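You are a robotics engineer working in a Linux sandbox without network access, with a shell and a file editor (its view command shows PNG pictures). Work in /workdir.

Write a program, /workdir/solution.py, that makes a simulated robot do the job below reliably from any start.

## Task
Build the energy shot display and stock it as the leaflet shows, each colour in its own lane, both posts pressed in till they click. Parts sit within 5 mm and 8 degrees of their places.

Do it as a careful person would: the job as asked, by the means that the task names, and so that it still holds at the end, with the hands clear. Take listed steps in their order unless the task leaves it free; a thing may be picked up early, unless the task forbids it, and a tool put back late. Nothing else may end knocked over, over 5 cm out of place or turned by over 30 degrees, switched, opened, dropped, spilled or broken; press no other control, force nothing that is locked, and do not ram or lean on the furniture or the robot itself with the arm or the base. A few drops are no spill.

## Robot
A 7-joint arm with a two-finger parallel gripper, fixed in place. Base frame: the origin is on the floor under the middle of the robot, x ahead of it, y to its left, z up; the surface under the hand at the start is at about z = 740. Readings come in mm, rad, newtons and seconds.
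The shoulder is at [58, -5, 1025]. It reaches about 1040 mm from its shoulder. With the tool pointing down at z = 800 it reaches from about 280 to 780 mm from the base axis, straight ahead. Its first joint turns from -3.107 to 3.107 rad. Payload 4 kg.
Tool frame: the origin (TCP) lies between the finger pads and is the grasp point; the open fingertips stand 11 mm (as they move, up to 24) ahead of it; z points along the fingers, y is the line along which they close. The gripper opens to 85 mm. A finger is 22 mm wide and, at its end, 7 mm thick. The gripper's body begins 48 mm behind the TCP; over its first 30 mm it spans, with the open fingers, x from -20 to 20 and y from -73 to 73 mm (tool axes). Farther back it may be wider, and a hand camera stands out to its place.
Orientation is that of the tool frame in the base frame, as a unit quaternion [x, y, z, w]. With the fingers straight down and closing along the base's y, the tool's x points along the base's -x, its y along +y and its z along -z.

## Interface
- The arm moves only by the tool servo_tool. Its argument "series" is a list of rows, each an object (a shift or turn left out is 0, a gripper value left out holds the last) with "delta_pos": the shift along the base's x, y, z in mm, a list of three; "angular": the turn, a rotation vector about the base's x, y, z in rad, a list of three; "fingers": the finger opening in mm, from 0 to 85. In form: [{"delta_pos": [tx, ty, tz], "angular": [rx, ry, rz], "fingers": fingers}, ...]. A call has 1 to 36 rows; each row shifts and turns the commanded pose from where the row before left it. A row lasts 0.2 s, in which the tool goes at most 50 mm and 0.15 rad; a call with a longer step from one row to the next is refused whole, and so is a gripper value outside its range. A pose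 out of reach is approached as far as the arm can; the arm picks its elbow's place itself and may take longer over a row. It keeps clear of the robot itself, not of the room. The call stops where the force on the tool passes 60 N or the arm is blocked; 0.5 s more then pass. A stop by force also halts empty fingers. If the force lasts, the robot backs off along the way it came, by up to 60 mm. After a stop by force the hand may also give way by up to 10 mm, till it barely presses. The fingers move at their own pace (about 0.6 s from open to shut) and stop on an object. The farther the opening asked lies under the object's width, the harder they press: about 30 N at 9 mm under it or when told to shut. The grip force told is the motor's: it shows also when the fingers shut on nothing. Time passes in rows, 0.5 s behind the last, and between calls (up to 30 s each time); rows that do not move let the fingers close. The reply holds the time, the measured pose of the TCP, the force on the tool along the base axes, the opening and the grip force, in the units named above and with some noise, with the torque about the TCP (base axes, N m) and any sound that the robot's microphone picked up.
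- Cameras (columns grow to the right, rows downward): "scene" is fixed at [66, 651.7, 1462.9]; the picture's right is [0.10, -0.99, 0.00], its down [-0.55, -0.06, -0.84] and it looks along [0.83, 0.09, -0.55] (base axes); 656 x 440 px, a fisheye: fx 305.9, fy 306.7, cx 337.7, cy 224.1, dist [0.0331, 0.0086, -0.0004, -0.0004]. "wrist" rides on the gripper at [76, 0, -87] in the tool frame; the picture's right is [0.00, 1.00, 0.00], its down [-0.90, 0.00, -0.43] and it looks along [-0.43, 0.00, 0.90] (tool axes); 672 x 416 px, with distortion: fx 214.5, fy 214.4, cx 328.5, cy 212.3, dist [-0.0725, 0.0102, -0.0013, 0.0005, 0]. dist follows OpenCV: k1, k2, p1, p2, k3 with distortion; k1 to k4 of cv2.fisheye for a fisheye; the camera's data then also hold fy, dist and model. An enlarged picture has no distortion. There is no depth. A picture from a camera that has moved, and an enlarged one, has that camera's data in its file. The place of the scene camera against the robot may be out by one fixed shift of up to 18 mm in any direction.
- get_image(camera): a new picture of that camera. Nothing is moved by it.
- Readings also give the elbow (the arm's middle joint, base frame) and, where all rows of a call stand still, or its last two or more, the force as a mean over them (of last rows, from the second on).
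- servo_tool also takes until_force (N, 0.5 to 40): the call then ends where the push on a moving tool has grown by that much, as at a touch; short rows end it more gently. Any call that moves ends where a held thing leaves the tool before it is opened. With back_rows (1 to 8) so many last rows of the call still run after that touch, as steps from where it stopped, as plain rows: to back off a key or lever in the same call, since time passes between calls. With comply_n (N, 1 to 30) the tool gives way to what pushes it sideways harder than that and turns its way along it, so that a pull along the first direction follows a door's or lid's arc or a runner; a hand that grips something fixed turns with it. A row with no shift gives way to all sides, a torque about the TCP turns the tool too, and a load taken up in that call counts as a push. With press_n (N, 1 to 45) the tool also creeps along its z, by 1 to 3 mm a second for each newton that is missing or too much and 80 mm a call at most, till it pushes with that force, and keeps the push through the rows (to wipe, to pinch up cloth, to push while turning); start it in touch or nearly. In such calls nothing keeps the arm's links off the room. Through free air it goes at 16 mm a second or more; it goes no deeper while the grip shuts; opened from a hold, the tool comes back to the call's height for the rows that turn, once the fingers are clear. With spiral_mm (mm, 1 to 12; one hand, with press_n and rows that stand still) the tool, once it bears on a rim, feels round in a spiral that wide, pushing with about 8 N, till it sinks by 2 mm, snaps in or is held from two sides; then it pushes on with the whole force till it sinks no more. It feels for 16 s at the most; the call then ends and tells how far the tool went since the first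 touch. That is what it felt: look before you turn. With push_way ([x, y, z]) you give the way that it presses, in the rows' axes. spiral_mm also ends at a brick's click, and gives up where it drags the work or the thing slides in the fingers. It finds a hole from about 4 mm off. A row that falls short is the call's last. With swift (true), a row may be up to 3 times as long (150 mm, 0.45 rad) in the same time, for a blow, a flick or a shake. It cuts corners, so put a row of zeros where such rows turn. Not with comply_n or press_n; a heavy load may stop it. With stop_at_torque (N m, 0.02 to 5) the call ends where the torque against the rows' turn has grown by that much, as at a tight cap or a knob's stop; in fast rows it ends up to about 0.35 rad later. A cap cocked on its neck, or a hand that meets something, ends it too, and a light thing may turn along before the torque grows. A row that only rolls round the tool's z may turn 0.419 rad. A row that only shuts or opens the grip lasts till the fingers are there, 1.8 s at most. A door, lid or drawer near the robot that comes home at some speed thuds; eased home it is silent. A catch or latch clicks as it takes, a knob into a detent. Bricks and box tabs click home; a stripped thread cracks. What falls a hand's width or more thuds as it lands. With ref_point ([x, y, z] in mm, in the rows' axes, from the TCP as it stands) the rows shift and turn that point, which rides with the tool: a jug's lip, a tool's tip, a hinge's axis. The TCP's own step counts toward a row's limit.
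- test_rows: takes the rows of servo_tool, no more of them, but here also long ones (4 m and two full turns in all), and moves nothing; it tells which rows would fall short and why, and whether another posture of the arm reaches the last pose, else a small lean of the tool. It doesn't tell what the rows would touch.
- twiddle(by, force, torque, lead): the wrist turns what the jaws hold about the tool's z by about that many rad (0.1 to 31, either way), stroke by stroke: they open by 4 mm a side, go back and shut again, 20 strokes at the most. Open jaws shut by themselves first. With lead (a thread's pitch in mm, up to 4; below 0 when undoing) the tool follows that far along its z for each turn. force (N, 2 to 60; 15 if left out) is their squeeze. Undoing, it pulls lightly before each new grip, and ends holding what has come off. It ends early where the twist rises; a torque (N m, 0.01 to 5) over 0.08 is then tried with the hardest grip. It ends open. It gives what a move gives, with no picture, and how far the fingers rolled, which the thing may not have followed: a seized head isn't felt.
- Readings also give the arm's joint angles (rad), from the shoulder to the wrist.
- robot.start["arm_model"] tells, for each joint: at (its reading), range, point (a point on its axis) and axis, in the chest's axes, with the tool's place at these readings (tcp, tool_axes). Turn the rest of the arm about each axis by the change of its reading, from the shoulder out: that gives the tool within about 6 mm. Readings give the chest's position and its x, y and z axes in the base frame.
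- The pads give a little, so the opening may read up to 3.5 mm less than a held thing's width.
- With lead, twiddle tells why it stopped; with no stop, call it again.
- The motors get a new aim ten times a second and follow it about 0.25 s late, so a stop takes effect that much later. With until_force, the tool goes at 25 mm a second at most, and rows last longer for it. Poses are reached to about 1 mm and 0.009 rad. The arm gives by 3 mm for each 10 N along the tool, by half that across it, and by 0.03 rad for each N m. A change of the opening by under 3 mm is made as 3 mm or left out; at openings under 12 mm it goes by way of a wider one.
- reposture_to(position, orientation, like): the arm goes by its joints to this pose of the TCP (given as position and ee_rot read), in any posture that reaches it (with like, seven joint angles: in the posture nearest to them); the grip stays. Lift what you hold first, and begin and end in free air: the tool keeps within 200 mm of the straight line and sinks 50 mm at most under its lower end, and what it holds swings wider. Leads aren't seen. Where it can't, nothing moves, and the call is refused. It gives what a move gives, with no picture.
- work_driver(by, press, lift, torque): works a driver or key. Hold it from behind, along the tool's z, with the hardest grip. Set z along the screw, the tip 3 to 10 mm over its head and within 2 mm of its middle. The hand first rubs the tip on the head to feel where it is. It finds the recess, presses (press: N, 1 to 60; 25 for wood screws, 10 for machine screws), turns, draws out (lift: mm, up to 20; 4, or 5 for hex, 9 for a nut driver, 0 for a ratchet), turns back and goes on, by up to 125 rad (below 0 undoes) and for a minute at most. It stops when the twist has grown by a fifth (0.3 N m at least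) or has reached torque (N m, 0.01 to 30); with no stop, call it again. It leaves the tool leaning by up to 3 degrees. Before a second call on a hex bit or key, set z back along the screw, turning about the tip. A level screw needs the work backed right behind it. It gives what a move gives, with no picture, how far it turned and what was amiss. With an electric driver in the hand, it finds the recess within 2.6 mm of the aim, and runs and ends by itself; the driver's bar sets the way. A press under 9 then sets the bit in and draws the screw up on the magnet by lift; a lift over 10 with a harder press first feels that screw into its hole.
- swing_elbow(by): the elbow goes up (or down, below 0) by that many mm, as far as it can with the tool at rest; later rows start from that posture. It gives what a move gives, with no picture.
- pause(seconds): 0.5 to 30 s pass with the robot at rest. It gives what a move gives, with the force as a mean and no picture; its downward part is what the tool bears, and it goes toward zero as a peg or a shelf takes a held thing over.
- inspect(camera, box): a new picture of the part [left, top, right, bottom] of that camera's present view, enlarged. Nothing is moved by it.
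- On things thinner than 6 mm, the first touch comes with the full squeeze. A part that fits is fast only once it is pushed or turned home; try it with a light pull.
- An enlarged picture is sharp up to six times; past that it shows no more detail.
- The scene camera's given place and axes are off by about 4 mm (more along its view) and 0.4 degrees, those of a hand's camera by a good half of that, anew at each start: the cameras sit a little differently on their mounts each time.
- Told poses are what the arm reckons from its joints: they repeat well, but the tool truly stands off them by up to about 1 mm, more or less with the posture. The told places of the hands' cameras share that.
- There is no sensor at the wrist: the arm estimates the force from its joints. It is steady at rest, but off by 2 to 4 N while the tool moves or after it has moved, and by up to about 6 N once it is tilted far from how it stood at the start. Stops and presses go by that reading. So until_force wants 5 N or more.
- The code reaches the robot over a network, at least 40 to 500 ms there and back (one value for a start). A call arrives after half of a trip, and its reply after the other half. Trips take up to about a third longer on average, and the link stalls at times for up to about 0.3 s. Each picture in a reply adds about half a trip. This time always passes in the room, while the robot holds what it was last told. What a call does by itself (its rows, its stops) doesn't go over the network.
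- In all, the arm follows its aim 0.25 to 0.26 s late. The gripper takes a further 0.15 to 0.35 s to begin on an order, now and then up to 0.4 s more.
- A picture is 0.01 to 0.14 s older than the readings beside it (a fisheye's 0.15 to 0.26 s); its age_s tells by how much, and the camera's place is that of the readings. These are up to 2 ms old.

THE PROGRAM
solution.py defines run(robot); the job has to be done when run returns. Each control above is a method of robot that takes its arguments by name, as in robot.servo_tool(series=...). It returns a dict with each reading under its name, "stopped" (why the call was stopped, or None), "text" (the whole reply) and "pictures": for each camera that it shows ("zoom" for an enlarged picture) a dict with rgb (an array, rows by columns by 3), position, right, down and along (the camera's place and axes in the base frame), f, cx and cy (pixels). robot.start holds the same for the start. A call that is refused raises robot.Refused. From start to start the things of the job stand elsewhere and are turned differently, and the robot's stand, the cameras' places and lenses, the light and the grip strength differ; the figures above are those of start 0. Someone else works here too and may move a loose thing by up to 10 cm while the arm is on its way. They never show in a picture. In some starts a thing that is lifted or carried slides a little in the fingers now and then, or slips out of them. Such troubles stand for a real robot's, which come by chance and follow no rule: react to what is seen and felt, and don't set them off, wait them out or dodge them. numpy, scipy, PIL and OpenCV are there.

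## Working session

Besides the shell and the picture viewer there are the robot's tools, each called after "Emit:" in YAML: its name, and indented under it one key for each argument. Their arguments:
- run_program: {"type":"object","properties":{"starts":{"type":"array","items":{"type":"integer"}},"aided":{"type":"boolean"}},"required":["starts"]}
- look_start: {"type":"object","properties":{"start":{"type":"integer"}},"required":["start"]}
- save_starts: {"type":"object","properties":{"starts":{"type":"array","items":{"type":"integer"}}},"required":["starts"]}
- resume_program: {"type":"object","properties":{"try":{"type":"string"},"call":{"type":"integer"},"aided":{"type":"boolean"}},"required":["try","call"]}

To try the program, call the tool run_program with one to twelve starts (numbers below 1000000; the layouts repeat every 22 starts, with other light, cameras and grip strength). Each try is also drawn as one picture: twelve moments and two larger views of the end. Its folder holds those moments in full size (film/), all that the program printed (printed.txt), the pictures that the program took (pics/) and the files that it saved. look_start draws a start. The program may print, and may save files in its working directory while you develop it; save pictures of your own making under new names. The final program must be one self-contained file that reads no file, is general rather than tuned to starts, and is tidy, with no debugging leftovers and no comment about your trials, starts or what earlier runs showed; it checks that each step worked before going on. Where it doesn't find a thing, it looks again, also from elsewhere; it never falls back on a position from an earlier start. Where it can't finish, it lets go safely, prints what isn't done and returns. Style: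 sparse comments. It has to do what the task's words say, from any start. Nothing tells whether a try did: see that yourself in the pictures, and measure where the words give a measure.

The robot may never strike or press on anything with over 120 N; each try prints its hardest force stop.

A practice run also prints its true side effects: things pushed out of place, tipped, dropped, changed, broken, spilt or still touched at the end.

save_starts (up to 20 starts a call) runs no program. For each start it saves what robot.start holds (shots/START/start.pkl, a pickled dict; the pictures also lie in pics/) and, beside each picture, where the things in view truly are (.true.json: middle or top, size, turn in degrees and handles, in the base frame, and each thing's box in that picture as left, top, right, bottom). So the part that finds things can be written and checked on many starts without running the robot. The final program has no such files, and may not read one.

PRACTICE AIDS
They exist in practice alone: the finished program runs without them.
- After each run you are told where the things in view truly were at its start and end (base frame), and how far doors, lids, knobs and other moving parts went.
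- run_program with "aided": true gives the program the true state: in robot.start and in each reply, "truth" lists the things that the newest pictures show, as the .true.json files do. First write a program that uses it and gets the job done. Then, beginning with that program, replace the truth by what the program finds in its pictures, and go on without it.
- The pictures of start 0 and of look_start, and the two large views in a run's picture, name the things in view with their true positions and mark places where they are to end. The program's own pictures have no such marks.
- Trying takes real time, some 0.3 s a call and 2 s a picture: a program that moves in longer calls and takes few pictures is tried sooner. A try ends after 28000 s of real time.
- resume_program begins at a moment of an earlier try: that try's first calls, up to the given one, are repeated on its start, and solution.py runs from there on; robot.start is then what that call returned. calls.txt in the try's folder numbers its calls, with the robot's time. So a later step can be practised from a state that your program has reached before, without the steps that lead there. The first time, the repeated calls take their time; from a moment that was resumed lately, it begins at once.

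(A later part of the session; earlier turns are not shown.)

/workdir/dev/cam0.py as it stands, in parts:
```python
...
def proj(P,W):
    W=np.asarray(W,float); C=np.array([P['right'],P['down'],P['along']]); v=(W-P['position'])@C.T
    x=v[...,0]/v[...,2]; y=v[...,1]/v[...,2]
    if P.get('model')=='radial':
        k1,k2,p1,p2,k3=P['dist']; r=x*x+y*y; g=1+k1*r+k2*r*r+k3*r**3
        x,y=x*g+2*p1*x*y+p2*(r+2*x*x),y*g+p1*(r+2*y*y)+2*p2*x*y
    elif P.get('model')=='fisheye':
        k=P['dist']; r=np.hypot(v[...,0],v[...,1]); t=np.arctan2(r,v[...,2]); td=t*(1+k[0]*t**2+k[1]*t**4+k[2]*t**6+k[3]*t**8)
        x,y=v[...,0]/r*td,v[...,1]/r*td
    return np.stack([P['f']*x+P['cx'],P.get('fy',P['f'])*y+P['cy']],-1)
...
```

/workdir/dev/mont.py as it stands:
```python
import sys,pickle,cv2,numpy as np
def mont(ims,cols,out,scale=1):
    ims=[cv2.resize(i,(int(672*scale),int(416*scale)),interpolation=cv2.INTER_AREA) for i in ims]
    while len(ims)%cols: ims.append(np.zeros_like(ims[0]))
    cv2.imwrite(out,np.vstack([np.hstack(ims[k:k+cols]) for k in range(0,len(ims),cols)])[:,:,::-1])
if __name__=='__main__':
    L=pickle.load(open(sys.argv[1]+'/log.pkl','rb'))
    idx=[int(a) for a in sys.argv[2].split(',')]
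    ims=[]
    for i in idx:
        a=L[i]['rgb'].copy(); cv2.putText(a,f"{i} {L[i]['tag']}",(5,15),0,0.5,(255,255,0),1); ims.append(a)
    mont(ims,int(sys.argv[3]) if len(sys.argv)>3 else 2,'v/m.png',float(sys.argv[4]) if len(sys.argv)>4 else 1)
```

View /workdir/v/m.png

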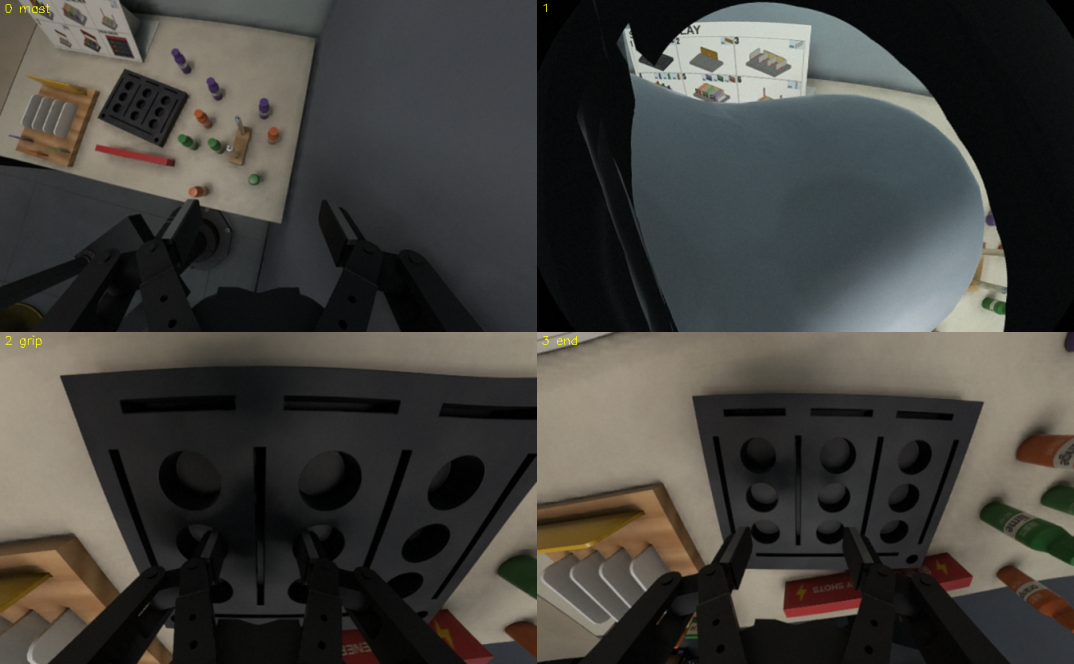

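```bash
cd /workdir
mkdir -p dev/src; cat > dev/src/a_geometry.py <<'EOF'
"""Builds and stocks the energy shot display in the leaflet's order.

Every part is found with the wrist camera by fitting its known outline to picture edges.
Lengths are in mm, angles in rad, poses are 4x4 matrices. A part's own frame has its
origin in the middle of its underside, x along its length and z up.
"""
from functools import lru_cache
from itertools import product

import cv2
import numpy as np
from numpy.linalg import inv, norm
from scipy import ndimage
from scipy.spatial.transform import Rotation

UP = np.array([0.0, 0.0, 1.0])


# ---------------------------------------------------------------- geometry

def frame(shift=(0, 0, 0), turn=(0, 0, 0)):
    pose = np.eye(4)
    pose[:3, :3] = Rotation.from_rotvec(np.array(turn, float)).as_matrix()
    pose[:3, 3] = shift
    return pose


def flat(x, y, z=0.0, yaw=0.0):
    return frame((x, y, z), (0, 0, yaw))


def raised(pose, height):
    return flat(0, 0, height) @ pose


def turned_about(pose, point, turn):
    return frame(point, turn) @ frame(-np.asarray(point, float)) @ pose


def apply(pose, points):
    return np.asarray(points, float) @ pose[:3, :3].T + pose[:3, 3]


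def turn_between(a, b):
    return Rotation.from_matrix(b[:3, :3] @ a[:3, :3].T).as_rotvec()


def heading(vector):
    return np.arctan2(vector[1], vector[0])


def wrap(angle):
    return (angle + np.pi) % (2 * np.pi) - np.pi


def unit(vector):
    return vector / np.maximum(norm(vector, axis=-1, keepdims=True), 1e-9)


def ring(radius, z=0.0, count=48):
    angles = np.arange(count) * 2 * np.pi / count
    return np.c_[radius * np.cos(angles), radius * np.sin(angles), np.full(count, float(z))]


def lattice(middle, half, step, z):
    """Rows (y) by columns (x) of points on a level square."""
    ticks = np.arange(-half, half + step / 2, step)
    x, y = np.meshgrid(middle[0] + ticks, middle[1] + ticks)
    return np.dstack([x, y, np.full(x.shape, float(z))])


class Box:
    def __init__(self, low, high):
        self.low, self.high = np.minimum(low, high) * 1.0, np.maximum(low, high) * 1.0

    def corners(self):
        return np.array(list(product(*zip(self.low, self.high))))

    def skin(self, step):
        axes = [np.linspace(a, b, int(np.ceil((b - a) / step)) + 1) for a, b in zip(self.low, self.high)]
        points = np.array(list(product(*axes)))
        return points[self.distance(points) > -1e-6]

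    def distance(self, points):
        out = np.maximum(self.low - points, points - self.high)
        return norm(np.maximum(out, 0), axis=-1) + np.minimum(out.max(axis=-1), 0)

    def hides(self, eye, points, grow):
        way = points - eye + 1e-9
        a, b = (self.low - grow - eye) / way, (self.high + grow - eye) / way
        enter, leave = np.minimum(a, b).max(axis=1), np.maximum(a, b).min(axis=1)
        return np.maximum(enter, 0) < np.minimum(leave, 1)


class Rod:
    def __init__(self, radius, bottom, top):
        self.radius, self.bottom, self.top = radius, bottom, top

    def skin(self, step):
        levels = np.linspace(self.bottom, self.top, int(np.ceil((self.top - self.bottom) / step)) + 1)
        return np.vstack([ring(self.radius, z, 10) for z in levels])

    def distance(self, points):
        side = norm(points[:, :2], axis=1) - self.radius
        end = np.maximum(self.bottom - points[:, 2], points[:, 2] - self.top)
        return np.hypot(np.maximum(side, 0), np.maximum(end, 0)) + np.minimum(np.maximum(side, end), 0)

    def hides(self, eye, points, grow):
        way = points - eye + 1e-9
        a, b = (self.bottom - grow - eye[2]) / way[:, 2], (self.top + grow - eye[2]) / way[:, 2]
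        enter, leave = np.maximum(np.minimum(a, b), 0), np.minimum(np.maximum(a, b), 1)
        nearest = np.clip(-(way[:, :2] @ eye[:2]) / (way[:, :2] ** 2).sum(axis=1), enter, leave)
        return (enter < leave) & (norm(eye[:2] + way[:, :2] * nearest[:, None], axis=1) < self.radius + grow)


def along_polygon(corners, step):
    """Evenly spread points on a closed polygon, and its direction at each."""
    sides = np.roll(corners, -1, axis=0) - corners
    lengths = norm(sides, axis=1)
    ends = np.cumsum(lengths)
    marks = np.arange(step / 2, ends[-1], step)
    index = np.searchsorted(ends, marks)
    ways = unit(sides[index])
    return corners[index] + ways * (marks - ends[index] + lengths[index])[:, None], ways


class Shape:
    """Convex pieces give the silhouette, solids the bulk, marks the rims of dark openings."""

    def __init__(self, pieces, solids, marks=(), step=1.5):
        self.pieces, self.solids, self.step = pieces, solids, step
        self.marks = [along_polygon(mark, step) for mark in marks]
        self.corners = np.vstack(pieces)
        self.size = np.ptp(self.corners, axis=0)
        self.skin = np.vstack([solid.skin(12) for solid in solids])

    def distance(self, points):
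        return np.min([solid.distance(points) for solid in self.solids], axis=0)

    def hides(self, eye, points, grow):
        return np.any([solid.hides(eye, points, grow) for solid in self.solids], axis=0)

    def edges(self, eye):
        """Visible edge points, their directions, and whether each belongs to a mark."""
        points, ways = [], []
        for piece in self.pieces:
            along = unit(np.clip(eye, piece.min(axis=0), piece.max(axis=0)) - eye + 1e-6)
            right = unit(np.cross(along, (0.31, 0.95, 0.01)))
            rays = (piece - eye) @ np.array([right, np.cross(along, right), along]).T
            hull = cv2.convexHull(np.float32(1000 * rays[:, :2] / rays[:, 2:]), returnPoints=False)
            spots, directions = along_polygon(piece[hull.ravel()], self.step)
            clear = ~self.hides(eye, eye + 4 * (spots - eye), -0.3)
            points.append(spots[clear])
            ways.append(directions[clear])
        outer = sum(map(len, points))
        points, ways = points + [m[0] for m in self.marks], ways + [-m[1] for m in self.marks]
        points, ways = np.vstack(points), np.vstack(ways)
        return points, ways, np.arange(len(points)) >= outer


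def block(length, width, height, y=0.0, marks=(), step=3.0):
    box = Box((-length / 2, y - width / 2, 0), (length / 2, y + width / 2, height))
    return Shape([box.corners()], [box], marks, step)


def plate(length, height, radius):
    angles = np.linspace(0, np.pi / 2, 9)
    half = [(length / 2, 0)] + [(length / 2 - radius * (1 - np.cos(a)), height - radius * (1 - np.sin(a)))
                                for a in angles]
    corners = np.array([(side * x, y, z) for x, z in half for side in (-1, 1) for y in (-2.5, 2.5)])
    solids = [Box((-length / 2, -2.5, 0), (length / 2, 2.5, height - radius)),
              Box((radius - length / 2, -2.5, 0), (length / 2 - radius, 2.5, height))]
    return Shape([corners], solids, step=1.0)


def lathed(profiles, solids):
    return Shape([np.vstack([ring(r, z) for r, z in profile]) for profile in profiles], solids, step=1.0)


def oblong(x, y, length, width, z):
    return np.array([(x + a * length / 2, y + b * width / 2, z) for a, b in ((-1, -1), (1, -1), (1, 1), (-1, 1))])


# ---------------------------------------------------------------- the kit

FOOT_TOP = 28.0
LANES = {"orange": -80.0, "green": 0.0, "purple": 80.0}
WELL_ROWS = (42.0, -4.0, -50.0)
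DIVIDER_SLOTS = (-120.0, -40.0, 40.0, 120.0)
PANEL_ROW, DIVIDER_ROW, TAG_ROW, POST_ROW = 77.5, -4.0, -90.0, 88.0
POST_HOLES = (-118.0, 118.0)

SLOT_RIMS = ([oblong(0, PANEL_ROW, 191.4, 6.4, FOOT_TOP)]
             + [oblong(x, DIVIDER_ROW, 6.4, 131.4, FOOT_TOP) for x in DIVIDER_SLOTS]
             + [oblong(x, TAG_ROW, 57.4, 6.4, FOOT_TOP) for x in LANES.values()]
             + [ring(8.7, FOOT_TOP) + (x, POST_ROW, 0) for x in POST_HOLES])
WELL_RIMS = [ring(17.9, FOOT_TOP) + (x, y, 0) for x in LANES.values() for y in WELL_ROWS]

SHAPES = {
    "foot": block(272, 210, FOOT_TOP, marks=SLOT_RIMS + WELL_RIMS, step=2.5),
    "rack": block(244, 304, 24, y=-8),
    "stand": block(130, 50, 24),
    "header": block(268, 22, 50, step=1.5),
    "panel": plate(190, 82, 8),
    "divider": plate(130, 56, 16),
    "tag": plate(56, 50, 4),
    "bottle": lathed([[(15.5, 0), (17, 2), (17, 66), (12, 78)], [(13, 79), (13, 94)]],
                     [Rod(17, 2, 66), Rod(14.5, 0, 72), Rod(13, 72, 94)]),
    "post": lathed([[(7, 0), (8, 1), (8, 136)], [(4.5, 136), (4.5, 150), (3, 152)]],
                   [Rod(8, 1, 136), Rod(4.5, 0, 150)]),
}

RACK_PARTS = ([("panel", "yellow", flat(0, 115, 5))]
              + [("divider", "white", flat(x, 0, 5, np.pi / 2)) for x in (75, 25, -25, -75)]
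              + [("tag", "green", flat(88, -110, 5)), ("tag", "orange", flat(0, -145, 5)),
                 ("tag", "purple", flat(-88, -110, 5))])
STAND_PARTS = [("post", "grey", flat(x, 0, 5)) for x in (-40, 40)]


class Thing:
    """A part or holder; it rides with the thing or hand that it is in."""

    def __init__(self, kind, colour, local, holder=None):
        self.kind, self.colour, self.shape = kind, colour, SHAPES[kind]
        self.local, self.holder = local, holder

    def __str__(self):
        return f"{self.colour} {self.kind}"

    @property
    def pose(self):
        return self.local if self.holder is None else self.holder.pose @ self.local

    @pose.setter
    def pose(self, pose):
        self.local = pose if self.holder is None else inv(self.holder.pose) @ pose

    @property
    def middle(self):
        return apply(self.pose, UP * self.shape.size[2] / 2)

    def hand_to(self, holder):
        pose = self.pose
        self.holder = holder
        self.pose = pose

    def distance(self, points):
        return self.shape.distance(apply(inv(self.pose), points))

    def hides(self, eye, points, grow):
        back = inv(self.pose)
        return self.shape.hides(apply(back, eye), apply(back, points), grow)


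# ---------------------------------------------------------------- the hand

def fingertip(gap):
    """How far the fingertips stand ahead of the TCP."""
    return np.interp(gap, (0, 16, 26, 40, 56, 66, 85), (24.2, 24, 23.5, 22, 19.3, 17, 11))


def hand_boxes(gap):
    tip, half = fingertip(gap), gap / 2
    boxes = [Box((-19, -26, -46), (19, 26, -60)), Box((-19, -42, -60), (19, 42, -92)),
             Box((-14, -68, -60), (14, 68, -90)), Box((-36, -36, -92), (36, 36, -330)),
             Box((-52, -17, -80), (-30, 17, -120)), Box((63, -14, -78), (95, 14, -113)),
             Box((35, -45, -130), (75, 45, -160))]
    for side in (-1, 1):
        boxes += [Box((-11, side * half, tip), (11, side * (half + 7), tip - 38)),
                  Box((-8, side * half, tip - 6), (8, side * (half + 13.5), tip - 42)),
                  Box((-15, side * (half + 2), tip - 41), (15, side * (half + 19), tip - 56)),
                  Box((-14, side * (half + 2), tip - 45), (14, side * (half + 32), tip - 58)),
                  Box((-19, side * 8, tip - 55), (19, side * min(half + 43, 73), -62))]
    return boxes


@lru_cache(maxsize=None)
def hand_skin(gap):
    return np.vstack([box.skin(7 if box.high[2] > -46 else 18) for box in hand_boxes(gap)])
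EOF
cat > dev/src/b_vision.py <<'EOF'


# ---------------------------------------------------------------- pictures

# hue and its leeway in degrees, least saturation
COLOURS = {"red": (357, 12, 0.35), "orange": (20, 10, 0.6), "yellow": (45, 10, 0.65),
           "green": (130, 32, 0.35), "purple": (262, 28, 0.33), "wood": (33, 16, 0.28)}


class Lens:
    def __init__(self, picture):
        self.focal = np.array([picture["f"], picture.get("fy", picture["f"])], float)
        self.centre = np.array([picture["cx"], picture["cy"]], float)
        self.model = picture.get("model")
        self.dist = np.array(picture.get("dist", np.zeros(5)), float)
        self.size = np.array(picture["rgb"].shape[1::-1])

    def project(self, rays):
        plane = rays[..., :2] / np.maximum(rays[..., 2:], 1e-3)
        square = (plane ** 2).sum(axis=-1, keepdims=True)
        if self.model == "fisheye":
            radius = np.sqrt(square) + 1e-9
            angle = np.arctan(radius)
            plane = plane * angle / radius * np.polyval([*self.dist[3::-1], 1], angle ** 2)
        elif self.dist.any():
            k1, k2, p1, p2, k3 = self.dist
            square, skew = np.minimum(square, 9), np.array([p2, p1])
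            plane = plane * (np.polyval([k3, k2, k1, 1], square) + 2 * (plane @ skew)[..., None].clip(-0.1, 0.1))
            plane = plane + square * skew
        return np.clip(plane * self.focal + self.centre, -2e4, 2e4)

    def contains(self, pixels, border=2):
        return ((pixels >= border) & (pixels <= self.size - 1 - border)).all(axis=-1)


def told_pose(picture):
    pose = np.eye(4)
    axes = np.array([picture["right"], picture["down"], picture["along"]], float).T
    pose[:3, :3] = Rotation.from_matrix(axes).as_matrix()
    pose[:3, 3] = picture["position"]
    return pose


def sample(image, pixels):
    spots = np.float32(pixels).reshape(-1, 2)
    padded = np.zeros((-(-len(spots) // 1024) * 1024 or 1024, 2), np.float32)
    padded[:len(spots)] = spots
    values = cv2.remap(image, padded.reshape(-1, 1024, 2), None, cv2.INTER_LINEAR)
    return values.reshape(len(padded), -1)[:len(spots)].reshape(pixels.shape[:-1] + image.shape[2:])


class Mount:
    """Where a camera is said to sit on the tool, and by how much that is out."""

    def __init__(self, told):
        self.told, self.error = told, np.eye(4)


class View:
    def __init__(self, picture, mount=None, gap=None):
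        self.lens, self.told = Lens(picture), told_pose(picture)
        self.mount, self.gap = mount or Mount(np.eye(4)), gap
        self.rgb = np.float32(picture["rgb"])
        self.tool = self.told @ inv(self.mount.told)
        self.free = np.ones(self.rgb.shape[:2], np.float32)
        self.layers = {}
        if gap is not None:
            for box in hand_boxes(gap):
                if box.high[2] > -70:
                    self.paint(self.free, apply(self.tool, Box(box.low - 1, box.high + 1).corners()), 0)

    @property
    def pose(self):
        return self.told @ self.mount.error

    @property
    def eye(self):
        return self.pose[:3, 3]

    def project(self, points):
        return self.lens.project(apply(inv(self.pose), points))

    def paint(self, image, corners, value):
        rays = apply(inv(self.pose), corners)
        if rays[:, 2].max() < 5:
            return
        rays /= np.maximum(rays[:, 2:], 1)
        rays[:, 2] = 1
        hull = rays[cv2.convexHull(np.float32(rays[:, :2]), returnPoints=False).ravel()]
        dense = np.linspace(hull, np.roll(hull, -1, axis=0), 12, axis=1).reshape(-1, 3)
        cv2.fillPoly(image, [np.int32(np.round(self.lens.project(dense)))], value)

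    def unhidden(self, points, others, grow=2.0):
        clear = sample(self.free, self.project(points)) > 0.99
        for other in others:
            clear &= ~other.hides(self.eye, points, grow)
        return clear

    def likeness(self, colour):
        """For each pixel, 0 to 1: how much it looks like that colour."""
        if "hsv" not in self.layers:
            self.layers["hsv"] = cv2.cvtColor(cv2.GaussianBlur(self.rgb, (0, 0), 0.9) / 255, cv2.COLOR_RGB2HSV)
        if colour not in self.layers:
            hue, saturation, value = cv2.split(self.layers["hsv"])
            middle, leeway, least = COLOURS[colour]
            off = np.abs((hue - middle + 180) % 360 - 180)
            self.layers[colour] = np.float32(np.clip(0.5 + 2 * (1 - off / leeway), 0, 1)
                                             * np.clip(0.5 + (saturation - least) / 0.14, 0, 1)
                                             * np.clip((value - 0.05) / 0.05, 0, 1))
        return self.layers[colour]


# ---------------------------------------------------------------- fitting outlines to edges

class Edges:
    """The picture edges that lie within a range (mm) of a thing's expected edges."""

    def __init__(self, view, thing, pose, others, span):
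        self.view = view
        points, ways, marked = thing.shape.edges(apply(inv(pose), view.eye))
        world = apply(pose, points)
        pixels = view.project(world)
        scale = view.lens.focal[0] / np.maximum(apply(inv(view.pose), world)[:, 2], 30)
        keep = view.lens.contains(pixels, 5) & view.unhidden(world, others)
        points, ways, marked, pixels, scale = (a[keep] for a in (points, ways, marked, pixels, scale))
        along = unit(view.project(apply(pose, points + 0.2 * ways)) - pixels)
        self.points, self.normals, self.scale = points, along[:, ::-1] * (1, -1), scale
        self.offsets, self.trust = np.zeros(len(points)), np.zeros(len(points))
        if len(points):
            shift, self.trust = self.search(thing.colour, pixels, along, marked, np.clip(span * scale, 1.5, 60))
            self.offsets = (pixels * self.normals).sum(axis=1) + shift

    def search(self, colour, pixels, along, marked, spans):
        half = np.ceil(spans.max()) + 4
        steps = np.arange(-half, half + 0.1, 0.5)
        spots = (pixels[:, None, None] + steps[:, None, None] * self.normals[:, None, None]
                 + np.arange(-1.5, 2)[:, None] * along[:, None, None])
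        profile = sample(self.view.rgb, spots).mean(axis=2)
        slope = 2 * ndimage.gaussian_filter1d(profile, 1.8, axis=1, order=1, mode="nearest")
        outward = slope.sum(axis=2) / np.sqrt(3)
        strength = np.sqrt(outward ** 2 + 3 * np.maximum((slope ** 2).sum(axis=2) - outward ** 2, 0))
        fitting = self.plausibility(colour, spots, outward, marked)
        fitting *= ndimage.minimum_filter1d(sample(self.view.free, spots).min(axis=2), 7, axis=1) > 0.99
        peak = (strength >= np.roll(strength, 1, 1)) & (strength > np.roll(strength, -1, 1))
        near = np.abs(steps) / spans[:, None]
        score = np.sqrt(strength) * fitting * peak * (near <= 1) * (1 - 0.5 * near ** 2)
        rows, best = np.arange(len(score)), score.argmax(axis=1).clip(1, len(steps) - 2)
        before, top, after = (strength[rows, best + k] for k in (-1, 0, 1))
        fine = np.clip(0.25 * (after - before) / np.maximum(2 * top - before - after, 1e-6), -0.25, 0.25)
        grain = max(np.percentile(strength, 25), 0.3)
        trust = np.clip((top - 1.5 * min(grain, 1.5)) / 3, 0, 1) * (score[rows, best] > 0)
        return steps[best] + fine, trust * np.minimum(2 * fitting[rows, best], 1)

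    def plausibility(self, colour, spots, outward, marked):
        if colour in COLOURS:
            like = sample(self.view.likeness(colour), spots).mean(axis=2)
            return np.clip(np.roll(like, 5, 1) - np.roll(like, -5, 1), 0.15, 1)
        if colour == "black":
            return np.where(outward > 0, 1.0, np.where(marked, 0.0, 0.1)[:, None])
        if colour == "white":
            return np.where(outward < 0, 1.0, 0.5)
        return np.ones(outward.shape)

    def misses(self, pose):
        return (self.view.project(apply(pose, self.points)) * self.normals).sum(axis=1) - self.offsets


def solve(misses, weights, soft, values, leeway, rounds=4):
    """Robust least squares with a prior about zero; gives the values and their spread."""
    for _ in range(rounds):
        now = misses(values)
        slopes = np.array([(misses(values + 1e-3 * step) - now) / 1e-3 if step.any() else 0 * now
                           for step in np.diag(leeway)])
        weighted = slopes * weights / (1 + (now / soft) ** 2) ** 2
        normal = weighted @ slopes.T + np.eye(len(values))
        values = values - leeway * np.linalg.solve(normal, weighted @ now + values / np.maximum(leeway, 1e-12))
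    return values, leeway * np.sqrt(np.diag(inv(normal)))


class Fit:
    """A thing's pose as the views show it; leeway is the doubt beforehand, in its own axes."""

    def __init__(self, views, thing, others, leeway, spans, guess=None, pivot=(0, 0, 0)):
        guess = thing.pose if guess is None else guess
        others = [other for other in others if other is not thing]
        pivot, values = np.array(pivot, float), np.zeros(7)

        def posed(v):
            return guess @ frame(pivot + v[:3], v[3:6]) @ frame(-pivot)

        def misses(v):
            return np.concatenate([edges.misses(posed(v)) for edges in found]) + v[6]

        for span in spans:
            found = [Edges(view, thing, posed(values), others, span) for view in views]
            trust = np.concatenate([edges.trust for edges in found])
            scale = np.concatenate([edges.scale for edges in found])
            # The seventh value lets blur widen or narrow the outline as a whole.
            values, self.spread = solve(misses, trust, np.maximum(0.6 * span * scale, 1), values,
                                        np.array([*leeway, 0.4]))
        self.pose, self.change, self.found = posed(values), values[:6], found
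        close = np.abs(misses(values)) < np.maximum(0.8, 0.3 * scale)
        self.count = len(trust)
        self.support = float((close * np.minimum(2 * trust, 1)).sum() / max(self.count, 1))


def on_table(shift, yaw, height=0.0):
    return shift, shift, height, 0, 0, yaw


# ---------------------------------------------------------------- searching

def band_pass(image, valid):
    def blur(width):
        return cv2.GaussianBlur(image * valid, (0, 0), width) / (cv2.GaussianBlur(valid, (0, 0), width) + 1e-3)
    return np.clip(blur(0.7) - blur(3.0), -0.25, 0.25) * valid


@lru_cache(maxsize=None)
def foot_pattern(degrees, step):
    fine, half = 4, round(180 / step)
    side = 2 * half + 1
    image = np.ones((side * fine, side * fine), np.float32)
    for shade, outlines in ((0, [oblong(0, 0, 272, 210, 0)]), (-0.4, WELL_RIMS), (-1, SLOT_RIMS)):
        for outline in outlines:
            spots = apply(flat(0, 0, 0, np.radians(degrees)), outline)[:, :2] / step + half + 0.5
            cv2.fillPoly(image, [np.int32(spots * fine)], shade)
    image = cv2.resize(image, (side, side), interpolation=cv2.INTER_AREA)
    return band_pass(image, np.ones_like(image)), cv2.dilate(np.float32(image < 0.9), np.ones((7, 7)))


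def search_foot(view, table, middle, half, others=(), step=3.0):
    """The best match for the foot's pattern of slots and wells: its score and pose."""
    ground = lattice(middle, half + 180, step, table + FOOT_TOP)
    free = view.free.copy()
    for other in others:
        view.paint(free, apply(other.pose, other.shape.corners), 0)
    pixels = view.project(ground)
    valid = np.float32(sample(free, pixels) > 0.99)
    image = band_pass(np.log(sample(view.rgb, pixels).max(axis=2) + 8), valid)
    best = (-1.0, None)
    for degrees in range(0, 360, 4):
        pattern, region = foot_pattern(degrees, step)
        energy = np.maximum(cv2.matchTemplate(image ** 2, region, cv2.TM_CCORR), 0)
        score = cv2.matchTemplate(image, pattern, cv2.TM_CCORR) / (norm(pattern) * np.sqrt(energy + 10))
        row, column = np.unravel_index(score.argmax(), score.shape)
        if score[row, column] > best[0]:
            x, y, _ = ground[row + len(pattern) // 2, column + len(pattern) // 2]
            best = (float(score[row, column]), flat(x, y, table, np.radians(degrees)))
    return best
EOF
cat > dev/lib.py <<'EOF'
import glob,pickle,json,os,sys,time
_src=''.join(open(f).read() for f in sorted(glob.glob('/workdir/dev/src/*.py')))
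open('/tmp/sol_cat.py','w').write(_src)
exec(compile(_src,'/tmp/sol_cat.py','exec'))
np.set_printoptions(precision=2,suppress=True,linewidth=170)
from mont import mont
def truth(s):
    T={}
    for c in ('scene','wrist'):
        for t in json.load(open(f'/workdir/shots/{s}/pics/000_{c}.true.json'))['things']: T[(t['name'],tuple(t['centre']))]=t
    return list(T.values())
def overlay(fit,k=0,im=None,gain=0.7):
    e=fit.found[k]
    if im is None: im=np.uint8(255*(e.view.rgb/255)**gain*(0.75+0.25*e.view.free[...,None]))
    px=e.view.project(apply(fit.pose,e.points)); m=e.misses(fit.pose)
    for p,mi,t,sc in zip(px,m,e.trust,e.scale):
        c=(0,0,255) if t<0.25 else (0,255,0) if abs(mi)<max(0.8,0.3*sc) else (255,0,0)
        u,v=int(round(p[0])),int(round(p[1]))
        if 0<=u<im.shape[1] and 0<=v<im.shape[0]: im[v,u]=c; im[v,max(u-1,0)]=c
    return im
EOF
cat > dev/t_foot.py <<'EOF'
from lib import *
for s in range(20):
    d=pickle.load(open(f'/workdir/shots/{s}/start.pkl','rb'))
    T=frame(d['position'],Rotation.from_quat(d['ee_rot']).as_rotvec())
    m=Mount(inv(T)@told_pose(d['pictures']['wrist']))
    F=[t for t in truth(s) if 'foot' in t['name']][0]
    out=[]
    for v in (View(d['pictures']['wrist'],m,85),View(d['pictures']['scene'])):
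        t=time.time(); sc,P=search_foot(v,740,(400,200),550)
        out+=[round(sc,2),P[:2,3]-F['centre'][:2],round(np.degrees(wrap(heading(P[:,0])-np.radians(F['yaw'])))),round(time.time()-t,1)]
    print(s,*out)
EOF
cd dev; python3 t_foot.py
```

```text
0 0.81 [ 2. -2.] -1 0.4 0.55 [-22.   7.] 179 0.3
1 0.64 [ 0. -6.] 0 0.3 0.83 [ 3. -3.] 0 0.3
2 0.54 [ 2. -3.] 0 0.3 0.62 [-13.  -3.] 0 0.3
3 0.54 [ -6. -19.] 179 0.3 0.62 [-12.  23.] -1 0.3
4 0.73 [-1. -8.] -1 0.3 0.8 [8. 4.] -1 0.3
5 0.65 [4. 0.] 1 0.3 0.51 [22. -6.] 1 0.3
6 0.54 [ 2. 10.] -1 0.3 0.65 [-7.  4.] -1 0.3
7 0.74 [-1. -4.] 1 0.3 0.7 [-1. -4.] 1 0.3
8 0.64 [ 1. 11.] 0 0.3 0.66 [ 10. -13.] 0 0.3
9 0.39 [ 43. -79.] 179 0.3 0.68 [-8. -1.] -1 0.3
10 0.64 [ -1. -12.] 0 0.3 0.63 [-7. 15.] 0 0.3
11 0.6 [-2. -8.] 0 0.3 0.68 [-5. -8.] 0 0.3
12 0.54 [-2. -1.] -2 0.3 0.49 [10.  2.] -2 0.3
13 0.86 [ 3. -4.] 0 0.3 0.58 [-6.  2.] 0 0.3
14 0.57 [ 1. -9.] -2 0.3 0.58 [-11.  -3.] 2 0.3
15 0.75 [-3. -1.] 2 0.3 0.56 [-12.  -1.] 2 0.3
16 0.6 [-8. -4.] 0 0.3 0.66 [-8.  5.] 0 0.3
17 0.49 [8. 1.] -2 0.3 0.73 [-4.  7.] 2 0.3
18 0.78 [ 1. -2.] 2 0.3 0.66 [-11.  -8.] 2 0.3
19 0.67 [2. 4.] -1 0.3 0.53 [8. 7.] -1 0.3
```

```bash
cd /workdir; cat > dev/src/c_arm.py <<'EOF'


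# ---------------------------------------------------------------- the arm

SHOULDER = np.array([60.0, 0.0, 1025.0])
UPPER_ARM, FOREARM, HAND = 421.0, 314.0, 310.0
REACH = 722.0
DOWN = np.diag([1.0, -1.0, -1.0, 1.0])


class Trouble(Exception):
    """A step that didn't work."""


def upright_tool(point, yaw, lean=0.0):
    """Fingers down, the camera towards yaw; a lean above 0 points them that way too."""
    return flat(*point, yaw) @ DOWN @ frame(turn=(0, lean, 0))


def bearing(point):
    return heading(point[:2] - SHOULDER[:2])


def radius_of(point):
    return norm(point[:2] - SHOULDER[:2])


def around_base(radius, angle, z):
    return np.array([SHOULDER[0] + radius * np.cos(angle), SHOULDER[1] + radius * np.sin(angle), z])


def to_polar(pose):
    """Radius, bearing, height, roll and lean (two values) of the tool, seen from the first joint."""
    point = pose[:3, 3]
    local = flat(0, 0, 0, -bearing(point)) @ pose
    lean = unit(np.cross(-UP, local[:3, 2])) * np.arccos(np.clip(-local[2, 2], -1, 1))
    roll = heading((frame(turn=-lean) @ local)[:, 0])
    return np.array([radius_of(point), bearing(point), point[2], roll, lean[0], lean[1]])


def from_polar(polar):
    radius, angle, z, roll, lean_x, lean_y = polar
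    return (flat(*around_base(radius, angle, z), angle) @ frame(turn=(lean_x, lean_y, 0))
            @ flat(0, 0, 0, roll) @ DOWN)


def reach_left(pose):
    """Roughly the mm that the arm has to spare at this pose."""
    wrist = pose[:3, 3] - HAND * pose[:3, 2] - SHOULDER
    span = norm(wrist)
    bend = np.arccos(np.clip((span ** 2 + FOREARM ** 2 - UPPER_ARM ** 2) / (2 * span * FOREARM), -1, 1))
    pitch = np.arcsin(wrist[2] / span) - bend
    forearm = np.append(unit(wrist[:2]) * np.cos(pitch), np.sin(pitch))
    return min(REACH - span, norm(wrist[:2]) - 185, span - 265, 300 * (1.95 - np.arccos(forearm @ pose[:3, 2])))


def leaned_into_reach(pose):
    point = pose[:3, 3]
    side = np.array([np.sin(bearing(point)), -np.cos(bearing(point)), 0]) * (1 if radius_of(point) > 420 else -1)
    for lean in np.arange(0, 1.0, 0.01):
        leaned = turned_about(pose, point, side * lean)
        if reach_left(leaned) >= -3:
            return leaned
    return pose


def straight(a, b):
    turn, shift = turn_between(a, b), b[:3, 3] - a[:3, 3]
    count = int(max(norm(shift) / 10, norm(turn) / 0.05)) + 1
    return [frame(shift * t) @ turned_about(a, a[:3, 3], turn * t) for t in np.arange(1, count + 1) / count]


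def paced(path, speed, spin):
    """One pose for each row along a dense path, easing in and out."""
    costs = [max(norm(b[:3, 3] - a[:3, 3]) / speed, norm(turn_between(a, b)) / spin, 1e-6)
             for a, b in zip(path, path[1:])]
    marks = np.append(0, np.cumsum(costs))
    easing = 3 if speed > 10 and marks[-1] > 0.3 else 1
    count = int(np.ceil(marks[-1])) + easing - 1
    pace = np.minimum(np.minimum(np.arange(count) + 1, count - np.arange(count)), easing)
    poses = []
    for mark in np.cumsum(pace) / pace.sum() * marks[-1]:
        i = min(np.searchsorted(marks, mark), len(path) - 1)
        t, a, b = (mark - marks[i - 1]) / costs[i - 1], path[i - 1], path[i]
        poses.append(frame((b[:3, 3] - a[:3, 3]) * t) @ turned_about(a, a[:3, 3], turn_between(a, b) * t))
    return poses


class Arm:
    def __init__(self, robot):
        self.robot = robot
        self.read(robot.start)
        self.aim = self.pose
        picture = robot.start["pictures"].get("wrist") or robot.get_image(camera="wrist")["pictures"]["wrist"]
        self.lens = Lens(picture)
        self.mount = Mount(inv(self.pose) @ told_pose(picture))

    def read(self, reply):
        self.reply = reply
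        self.pose = frame(reply["position"], Rotation.from_quat(reply["ee_rot"]).as_rotvec())
        self.gap, self.force = reply["finger_gap"], np.array(reply["force"])

    def servo(self, rows, **options):
        self.read(self.robot.servo_tool(series=rows, **options))
        if self.reply["stopped"] or options:
            self.aim = self.pose
        return self.reply["stopped"]

    def follow(self, path, speed=42.0, spin=0.125, gap=None, rest=2, **options):
        """Runs along the path; gives the reason if it was stopped."""
        poses = [self.aim] + paced([self.aim] + path, speed, spin)
        rows = [{"delta_pos": (b[:3, 3] - a[:3, 3]).tolist(), "angular": turn_between(a, b).tolist()}
                for a, b in zip(poses, poses[1:])] + [{}] * rest
        if gap is not None:
            rows[0]["fingers"] = float(gap)
        self.aim = poses[-1]
        for first in range(0, len(rows), 36):
            if self.servo(rows[first:first + 36], **options):
                return self.reply["stopped"]
        return None

    def arrive(self, path, **options):
        stopped = self.follow(path, **options)
        if stopped:
            raise Trouble(stopped)
        for _ in range(2):
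            if norm(self.pose[:3, 3] - path[-1][:3, 3]) < 4 and norm(turn_between(self.pose, path[-1])) < 0.04:
                return
            self.aim = self.pose
            self.follow(straight(self.pose, path[-1]), speed=10)
        raise Trouble("the arm doesn't get there")

    def move(self, goal, **options):
        self.arrive(straight(self.aim, goal), **options)

    def route(self, goal, height):
        """Up to that height, round the base and down again."""
        ends = [[leaned_into_reach(p) for p in straight(pose, raised(pose, max(height - pose[2, 3], 0)))]
                for pose in (self.aim, goal)]
        a, b = to_polar(ends[0][-1]), to_polar(ends[1][-1])
        last_joint = self.reply["joint angles"][6]
        a[3] = last_joint + wrap(a[3] - last_joint)
        if abs(a[3] + wrap(b[3] - a[3])) < 3.3:
            b[3] = a[3] + wrap(b[3] - a[3])
        across = []
        for t in np.linspace(0, 1, 41)[1:]:
            polar = a + t * (b - a)
            way = abs(b[1] - a[1]) * polar[0]
            polar[0] = min(polar[0], max(540, a[0] - t * way, b[0] - (1 - t) * way))
            across.append(leaned_into_reach(from_polar(polar)))
        return ends[0] + across + ends[1][::-1] + [goal]

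    def travel(self, goal, height, **options):
        self.arrive(self.route(goal, height), **options)

    def grip(self, gap):
        self.servo([{"fingers": float(gap)}, {}, {}])

    def look(self, points=None, zoom=6.0):
        """A wrist picture; with points, enlarged as far as they stay in it."""
        reply = None
        if points is not None:
            camera = self.pose @ self.mount.told @ self.mount.error
            pixels = np.clip(self.lens.project(apply(inv(camera), points)), 0, self.lens.size)
            half = self.lens.size / 2 * max(1 / zoom, *((np.ptp(pixels, axis=0) + 12) / self.lens.size))
            if half[0] < 0.4 * self.lens.size[0]:
                middle = np.clip((pixels.min(axis=0) + pixels.max(axis=0)) / 2, half, self.lens.size - half)
                box = [int(round(v)) for v in (*(middle - half), *(middle + half))]
                reply = self.robot.inspect(camera="wrist", box=box)["pictures"]["zoom"]
        picture = reply or self.robot.get_image(camera="wrist")["pictures"]["wrist"]
        view = View(picture, self.mount, self.gap)
        self.pose = view.tool
        return view
EOF
cat > dev/x_survey.py <<'EOF'

def run(robot):
    import pickle
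    arm=Arm(robot); pics=[]
    V=[View(robot.start['pictures']['wrist'],arm.mount,arm.gap),View(robot.start['pictures']['scene'])]
    sc,F=max((search_foot(v,740,(400,200),550) for v in V),key=lambda a:a[0])
    b=bearing(F[:3,3]); r=min(radius_of(F[:3,3]),520)
    out=[]
    for db,roll,rr,z,lean in ((0,0,r-20,1100,0.2),(0.42,0,r,1080,0.25),(0.25,1.57,r,1060,0.2),(-0.42,0,r-20,1080,0.2),(-0.3,-1.57,r,1060,0.2)):
        T=upright_tool(around_base(rr,b+db,z),b+db+roll,lean)
        arm.travel(leaned_into_reach(T),1000)
        out.append(robot.get_image(camera='wrist')['pictures']['wrist'])
        print(arm.reply['joint angles'])
    pickle.dump((arm.mount.told,out),open('survey.pkl','wb'))
EOF
cat dev/src/*.py dev/x_survey.py > solution.py
```

```text
(no output)
```

Emit:
run_program:
  starts: [3,6]
  aided: true

```text
start 3: the program ran to its end; ended at 28 s after 10 calls; force stops 0; side effects: none; picture: runs/008_start3/film.png
truly, at the start (base frame, mm): display foot middle [426.0, 320.0, 745.0], turned -43.0 degrees; lane divider middle [85.0, 644.0, 764.0], turned 51.0 degrees; lane divider middle [124.0, 612.0, 764.0], turned 51.0 degrees; lane divider middle [163.0, 581.0, 764.0], turned 51.0 degrees; lane divider middle [201.0, 549.0, 764.0], turned 51.0 degrees; yellow panel middle [216.0, 685.0, 777.0], turned -39.0 degrees; header sign middle [256.0, 217.0, 756.0], turned 118.0 degrees; orange price tag middle [52.0, 484.0, 761.0], turned -39.0 degrees; orange shot bottle middle [497.0, -4.0, 778.0], turned -10.0 degrees; orange shot bottle middle [766.0, 260.0, 778.0], turned -104.0 degrees; orange shot bottle middle [648.0, 411.0, 778.0], turned 96.0 degrees; green price tag middle [142.0, 456.0, 761.0], turned -39.0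 degrees; green shot bottle middle [551.0, -122.0, 778.0], turned -72.0 degrees; green shot bottle middle [632.0, 246.0, 778.0], turned -133.0 degrees; green shot bottle middle [759.0, 149.0, 778.0], turned -104.0 degrees; purple price tag middle [6.0, 567.0, 761.0], turned -39.0 degrees
truly, at the end (base frame, mm): display foot middle [426.0, 320.0, 745.0], turned -43.0 degrees; lane divider middle [85.0, 644.0, 764.0], turned 51.0 degrees; lane divider middle [124.0, 612.0, 764.0], turned 51.0 degrees; lane divider middle [163.0, 581.0, 764.0], turned 51.0 degrees; lane divider middle [201.0, 549.0, 764.0], turned 51.0 degrees; yellow panel middle [216.0, 685.0, 777.0], turned -39.0 degrees; header sign middle [256.0, 217.0, 756.0], turned 118.0 degrees; orange price tag middle [52.0, 484.0, 761.0], turned -39.0 degrees; orange shot bottle middle [497.0, -4.0, 778.0], turned -10.0 degrees; orange shot bottle middle [766.0, 260.0, 778.0], turned -104.0 degrees; orange shot bottle middle [648.0, 411.0, 778.0], turned 96.0 degrees; green price tag middle [142.0, 456.0, 761.0], turned -39.0 degrees; green shot bottle middle [551.0, -122.0, 778.0], turned -72.0 degrees; green shot bottle middle [632.0, 246.0, 778.0], turned -133.0 degrees; green shot bottle middle [759.0, 149.0, 778.0], turned -104.0 degrees; purple price tag middle [6.0, 567.0, 761.0], turned -39.0 degrees
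[0.487, 0.26, -0.379, 1.422, 0.117, 1.276, -0.096]
[0.794, 0.304, -0.539, 1.466, 0.194, 1.169, -0.161]
[0.44, 0.583, -0.848, 1.222, 0.232, 1.473, 1.377]
[0.143, 0.255, -0.269, 1.487, 0.082, 1.206, -0.07]
[0.578, 0.456, -0.019, 1.243, 0.206, 1.471, -1.719]

start 6: the program ran to its end; ended at 26 s after 10 calls; force stops 0; side effects: none; picture: runs/008_start6/film.png
truly, at the start (base frame, mm): display foot middle [646.0, 48.0, 757.0], turned 5.0 degrees; lane divider middle [468.0, 452.0, 776.0], turned -4.0 degrees; lane divider middle [464.0, 403.0, 776.0], turned -4.0 degrees; lane divider middle [460.0, 353.0, 776.0], turned -4.0 degrees; lane divider middle [456.0, 303.0, 776.0], turned -4.0 degrees; yellow panel middle [577.0, 369.0, 789.0], turned -94.0 degrees; header sign middle [308.0, 8.0, 768.0], turned -87.0 degrees; orange price tag middle [318.0, 389.0, 773.0], turned -94.0 degrees; orange shot bottle middle [449.0, 179.0, 790.0], turned 22.0 degrees; orange shot bottle middle [565.0, -199.0, 790.0], turned -37.0 degrees; orange shot bottle middle [532.0, -365.0, 790.0], turned -61.0 degrees; green price tag middle [346.0, 298.0, 773.0], turned -94.0 degrees; green shot bottle middle [731.0, -178.0, 790.0], turned 121.0 degrees; green shot bottle middle [425.0, -24.0, 790.0], turned -124.0 degrees; green shot bottle middle [456.0, -415.0, 790.0], turned 6.0 degrees; purple price tag middle [359.0, 474.0, 773.0], turned -94.0 degrees
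truly, at the end (base frame, mm): display foot middle [646.0, 48.0, 757.0], turned 5.0 degrees; lane divider middle [468.0, 452.0, 776.0], turned -4.0 degrees; lane divider middle [464.0, 403.0, 776.0], turned -4.0 degrees; lane divider middle [460.0, 353.0, 776.0], turned -4.0 degrees; lane divider middle [456.0, 303.0, 776.0], turned -4.0 degrees; yellow panel middle [577.0, 369.0, 789.0], turned -94.0 degrees; header sign middle [308.0, 8.0, 768.0], turned -87.0 degrees; orange price tag middle [318.0, 389.0, 773.0], turned -94.0 degrees; orange shot bottle middle [449.0, 179.0, 790.0], turned 22.0 degrees; orange shot bottle middle [565.0, -199.0, 790.0], turned -37.0 degrees; orange shot bottle middle [532.0, -365.0, 790.0], turned -61.0 degrees; green price tag middle [346.0, 298.0, 773.0], turned -94.0 degrees; green shot bottle middle [731.0, -178.0, 790.0], turned 121.0 degrees; green shot bottle middle [425.0, -24.0, 790.0], turned -124.0 degrees; green shot bottle middle [456.0, -415.0, 790.0], turned 6.0 degrees; purple price tag middle [359.0, 474.0, 773.0], turned -94.0 degrees
[0.01, 0.305, -0.112, 1.344, 0.042, 1.293, -0.033]
[0.321, 0.335, -0.272, 1.388, 0.113, 1.183, -0.086]
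[-0.077, 0.586, -0.576, 1.121, 0.106, 1.497, 1.487]
[-0.326, 0.307, 0.014, 1.403, -0.009, 1.23, 0.012]
[0.066, 0.529, 0.293, 1.141, 0.058, 1.497, -1.593]
```

```bash
cd /workdir/dev; python3 -c "
from lib import *
I=[]
for f in sorted(glob.glob('../runs/*/survey.pkl')): I+=[p['rgb'] for p in pickle.load(open(f,'rb'))[1]]
mont(I[:9],3,'../v/m.png',0.8)"
```

```text
(no output)
```

View /workdir/v/m.png

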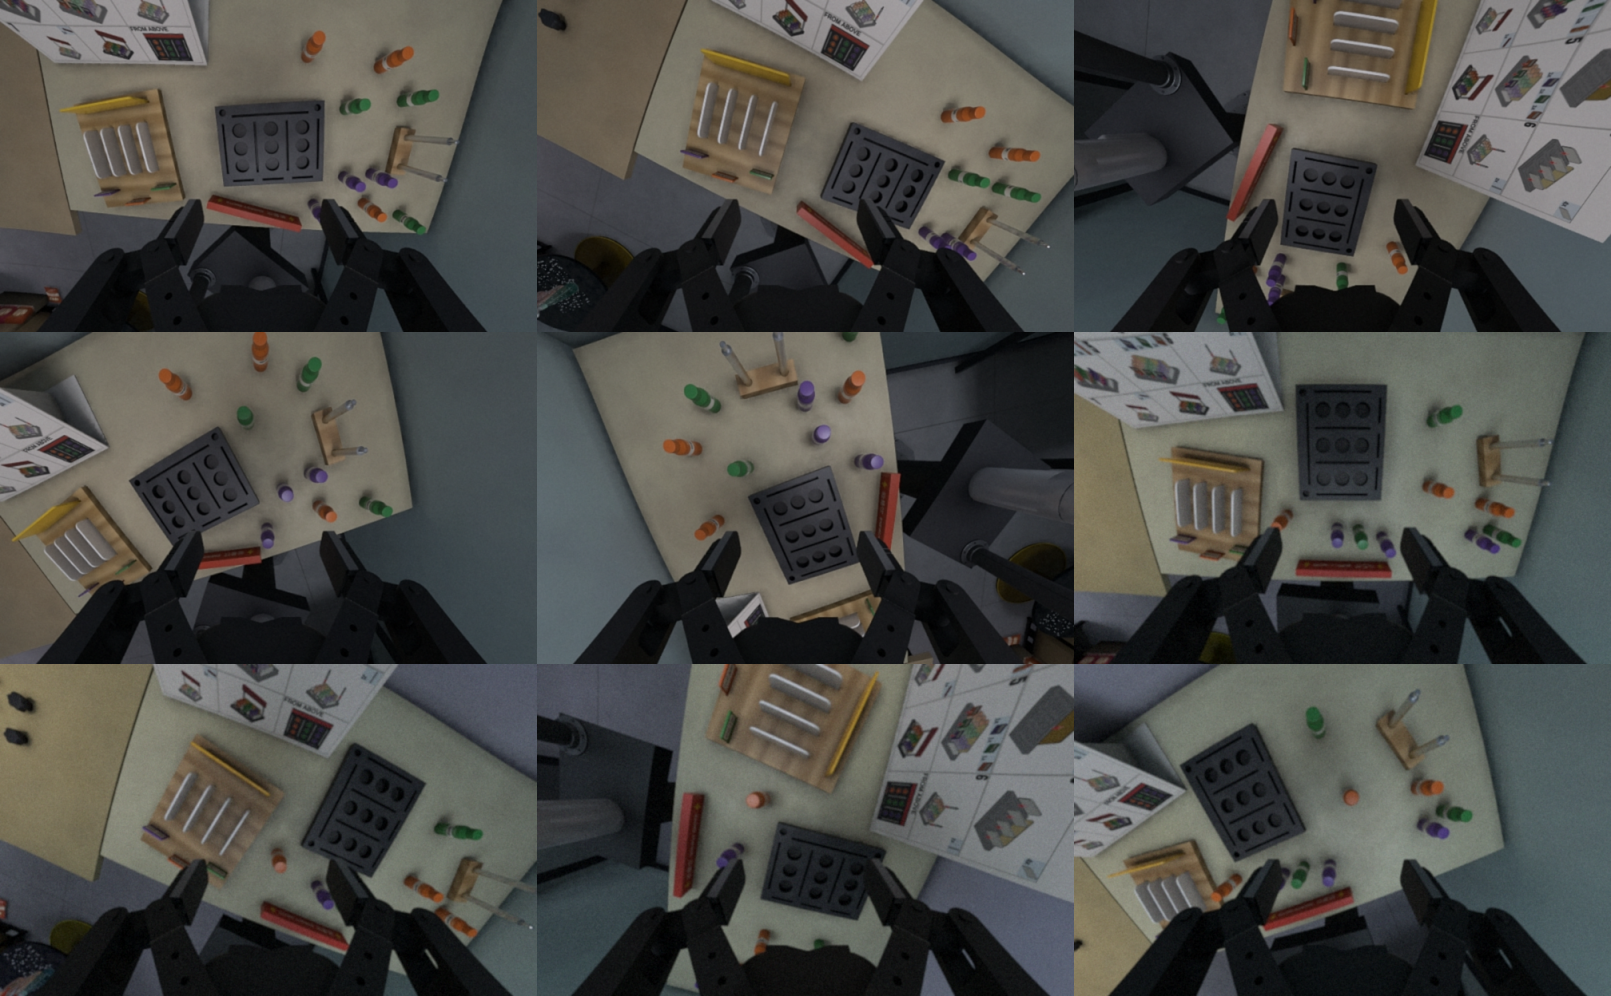

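```bash
cd /workdir
cat > dev/x_survey.py <<'EOF'

def run(robot):
    import pickle
    arm=Arm(robot); pics=[]
    V=[View(robot.start['pictures']['wrist'],arm.mount,arm.gap),View(robot.start['pictures']['scene'])]
    sc,F=max((search_foot(v,740,(400,200),550) for v in V),key=lambda a:a[0])
    b=bearing(F[:3,3]); r=min(radius_of(F[:3,3]),520)
    out=[]; TR={}; cal=[]
    def keep(r):
        for t in r['truth']: TR[(t['name'],tuple(t['centre']))]=t
        return list(r['pictures'].values())[0]
    for db,roll,rr,z,lean in ((0,0,r-20,1100,0.2),(0.42,0,r,1080,0.25),(0.42,1.57,r,1060,0.25),(-0.42,0,r-20,1080,0.25),(-0.42,-1.57,r,1060,0.35)):
        T=upright_tool(around_base(rr,b+db,z),b+db+roll,lean)
        arm.travel(leaned_into_reach(T),1000)
        out.append(keep(robot.get_image(camera='wrist')))
    cal.append((keep(robot.inspect(camera='wrist',box=[205,200,455,354])),arm.gap))
    for roll,lean in ((-2.0,0.1),(0,0.1),(2.0,0.1)):
        T=upright_tool(F[:3,3]+UP*190,b+roll,lean)
        T=frame(-45*unit(T[:3,0]*(1,1,0)))@T
        arm.travel(leaned_into_reach(T),960)
        cal.append((keep(robot.inspect(camera='wrist',box=[105,30,555,309])),arm.gap))
    pickle.dump(dict(mount=arm.mount.told,wide=out,cal=cal,truth=list(TR.values())),open('survey.pkl','wb'))
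EOF
rm runs/008*/survey.pkl; cat dev/src/*.py dev/x_survey.py > solution.py
```

```text
(no output)
```

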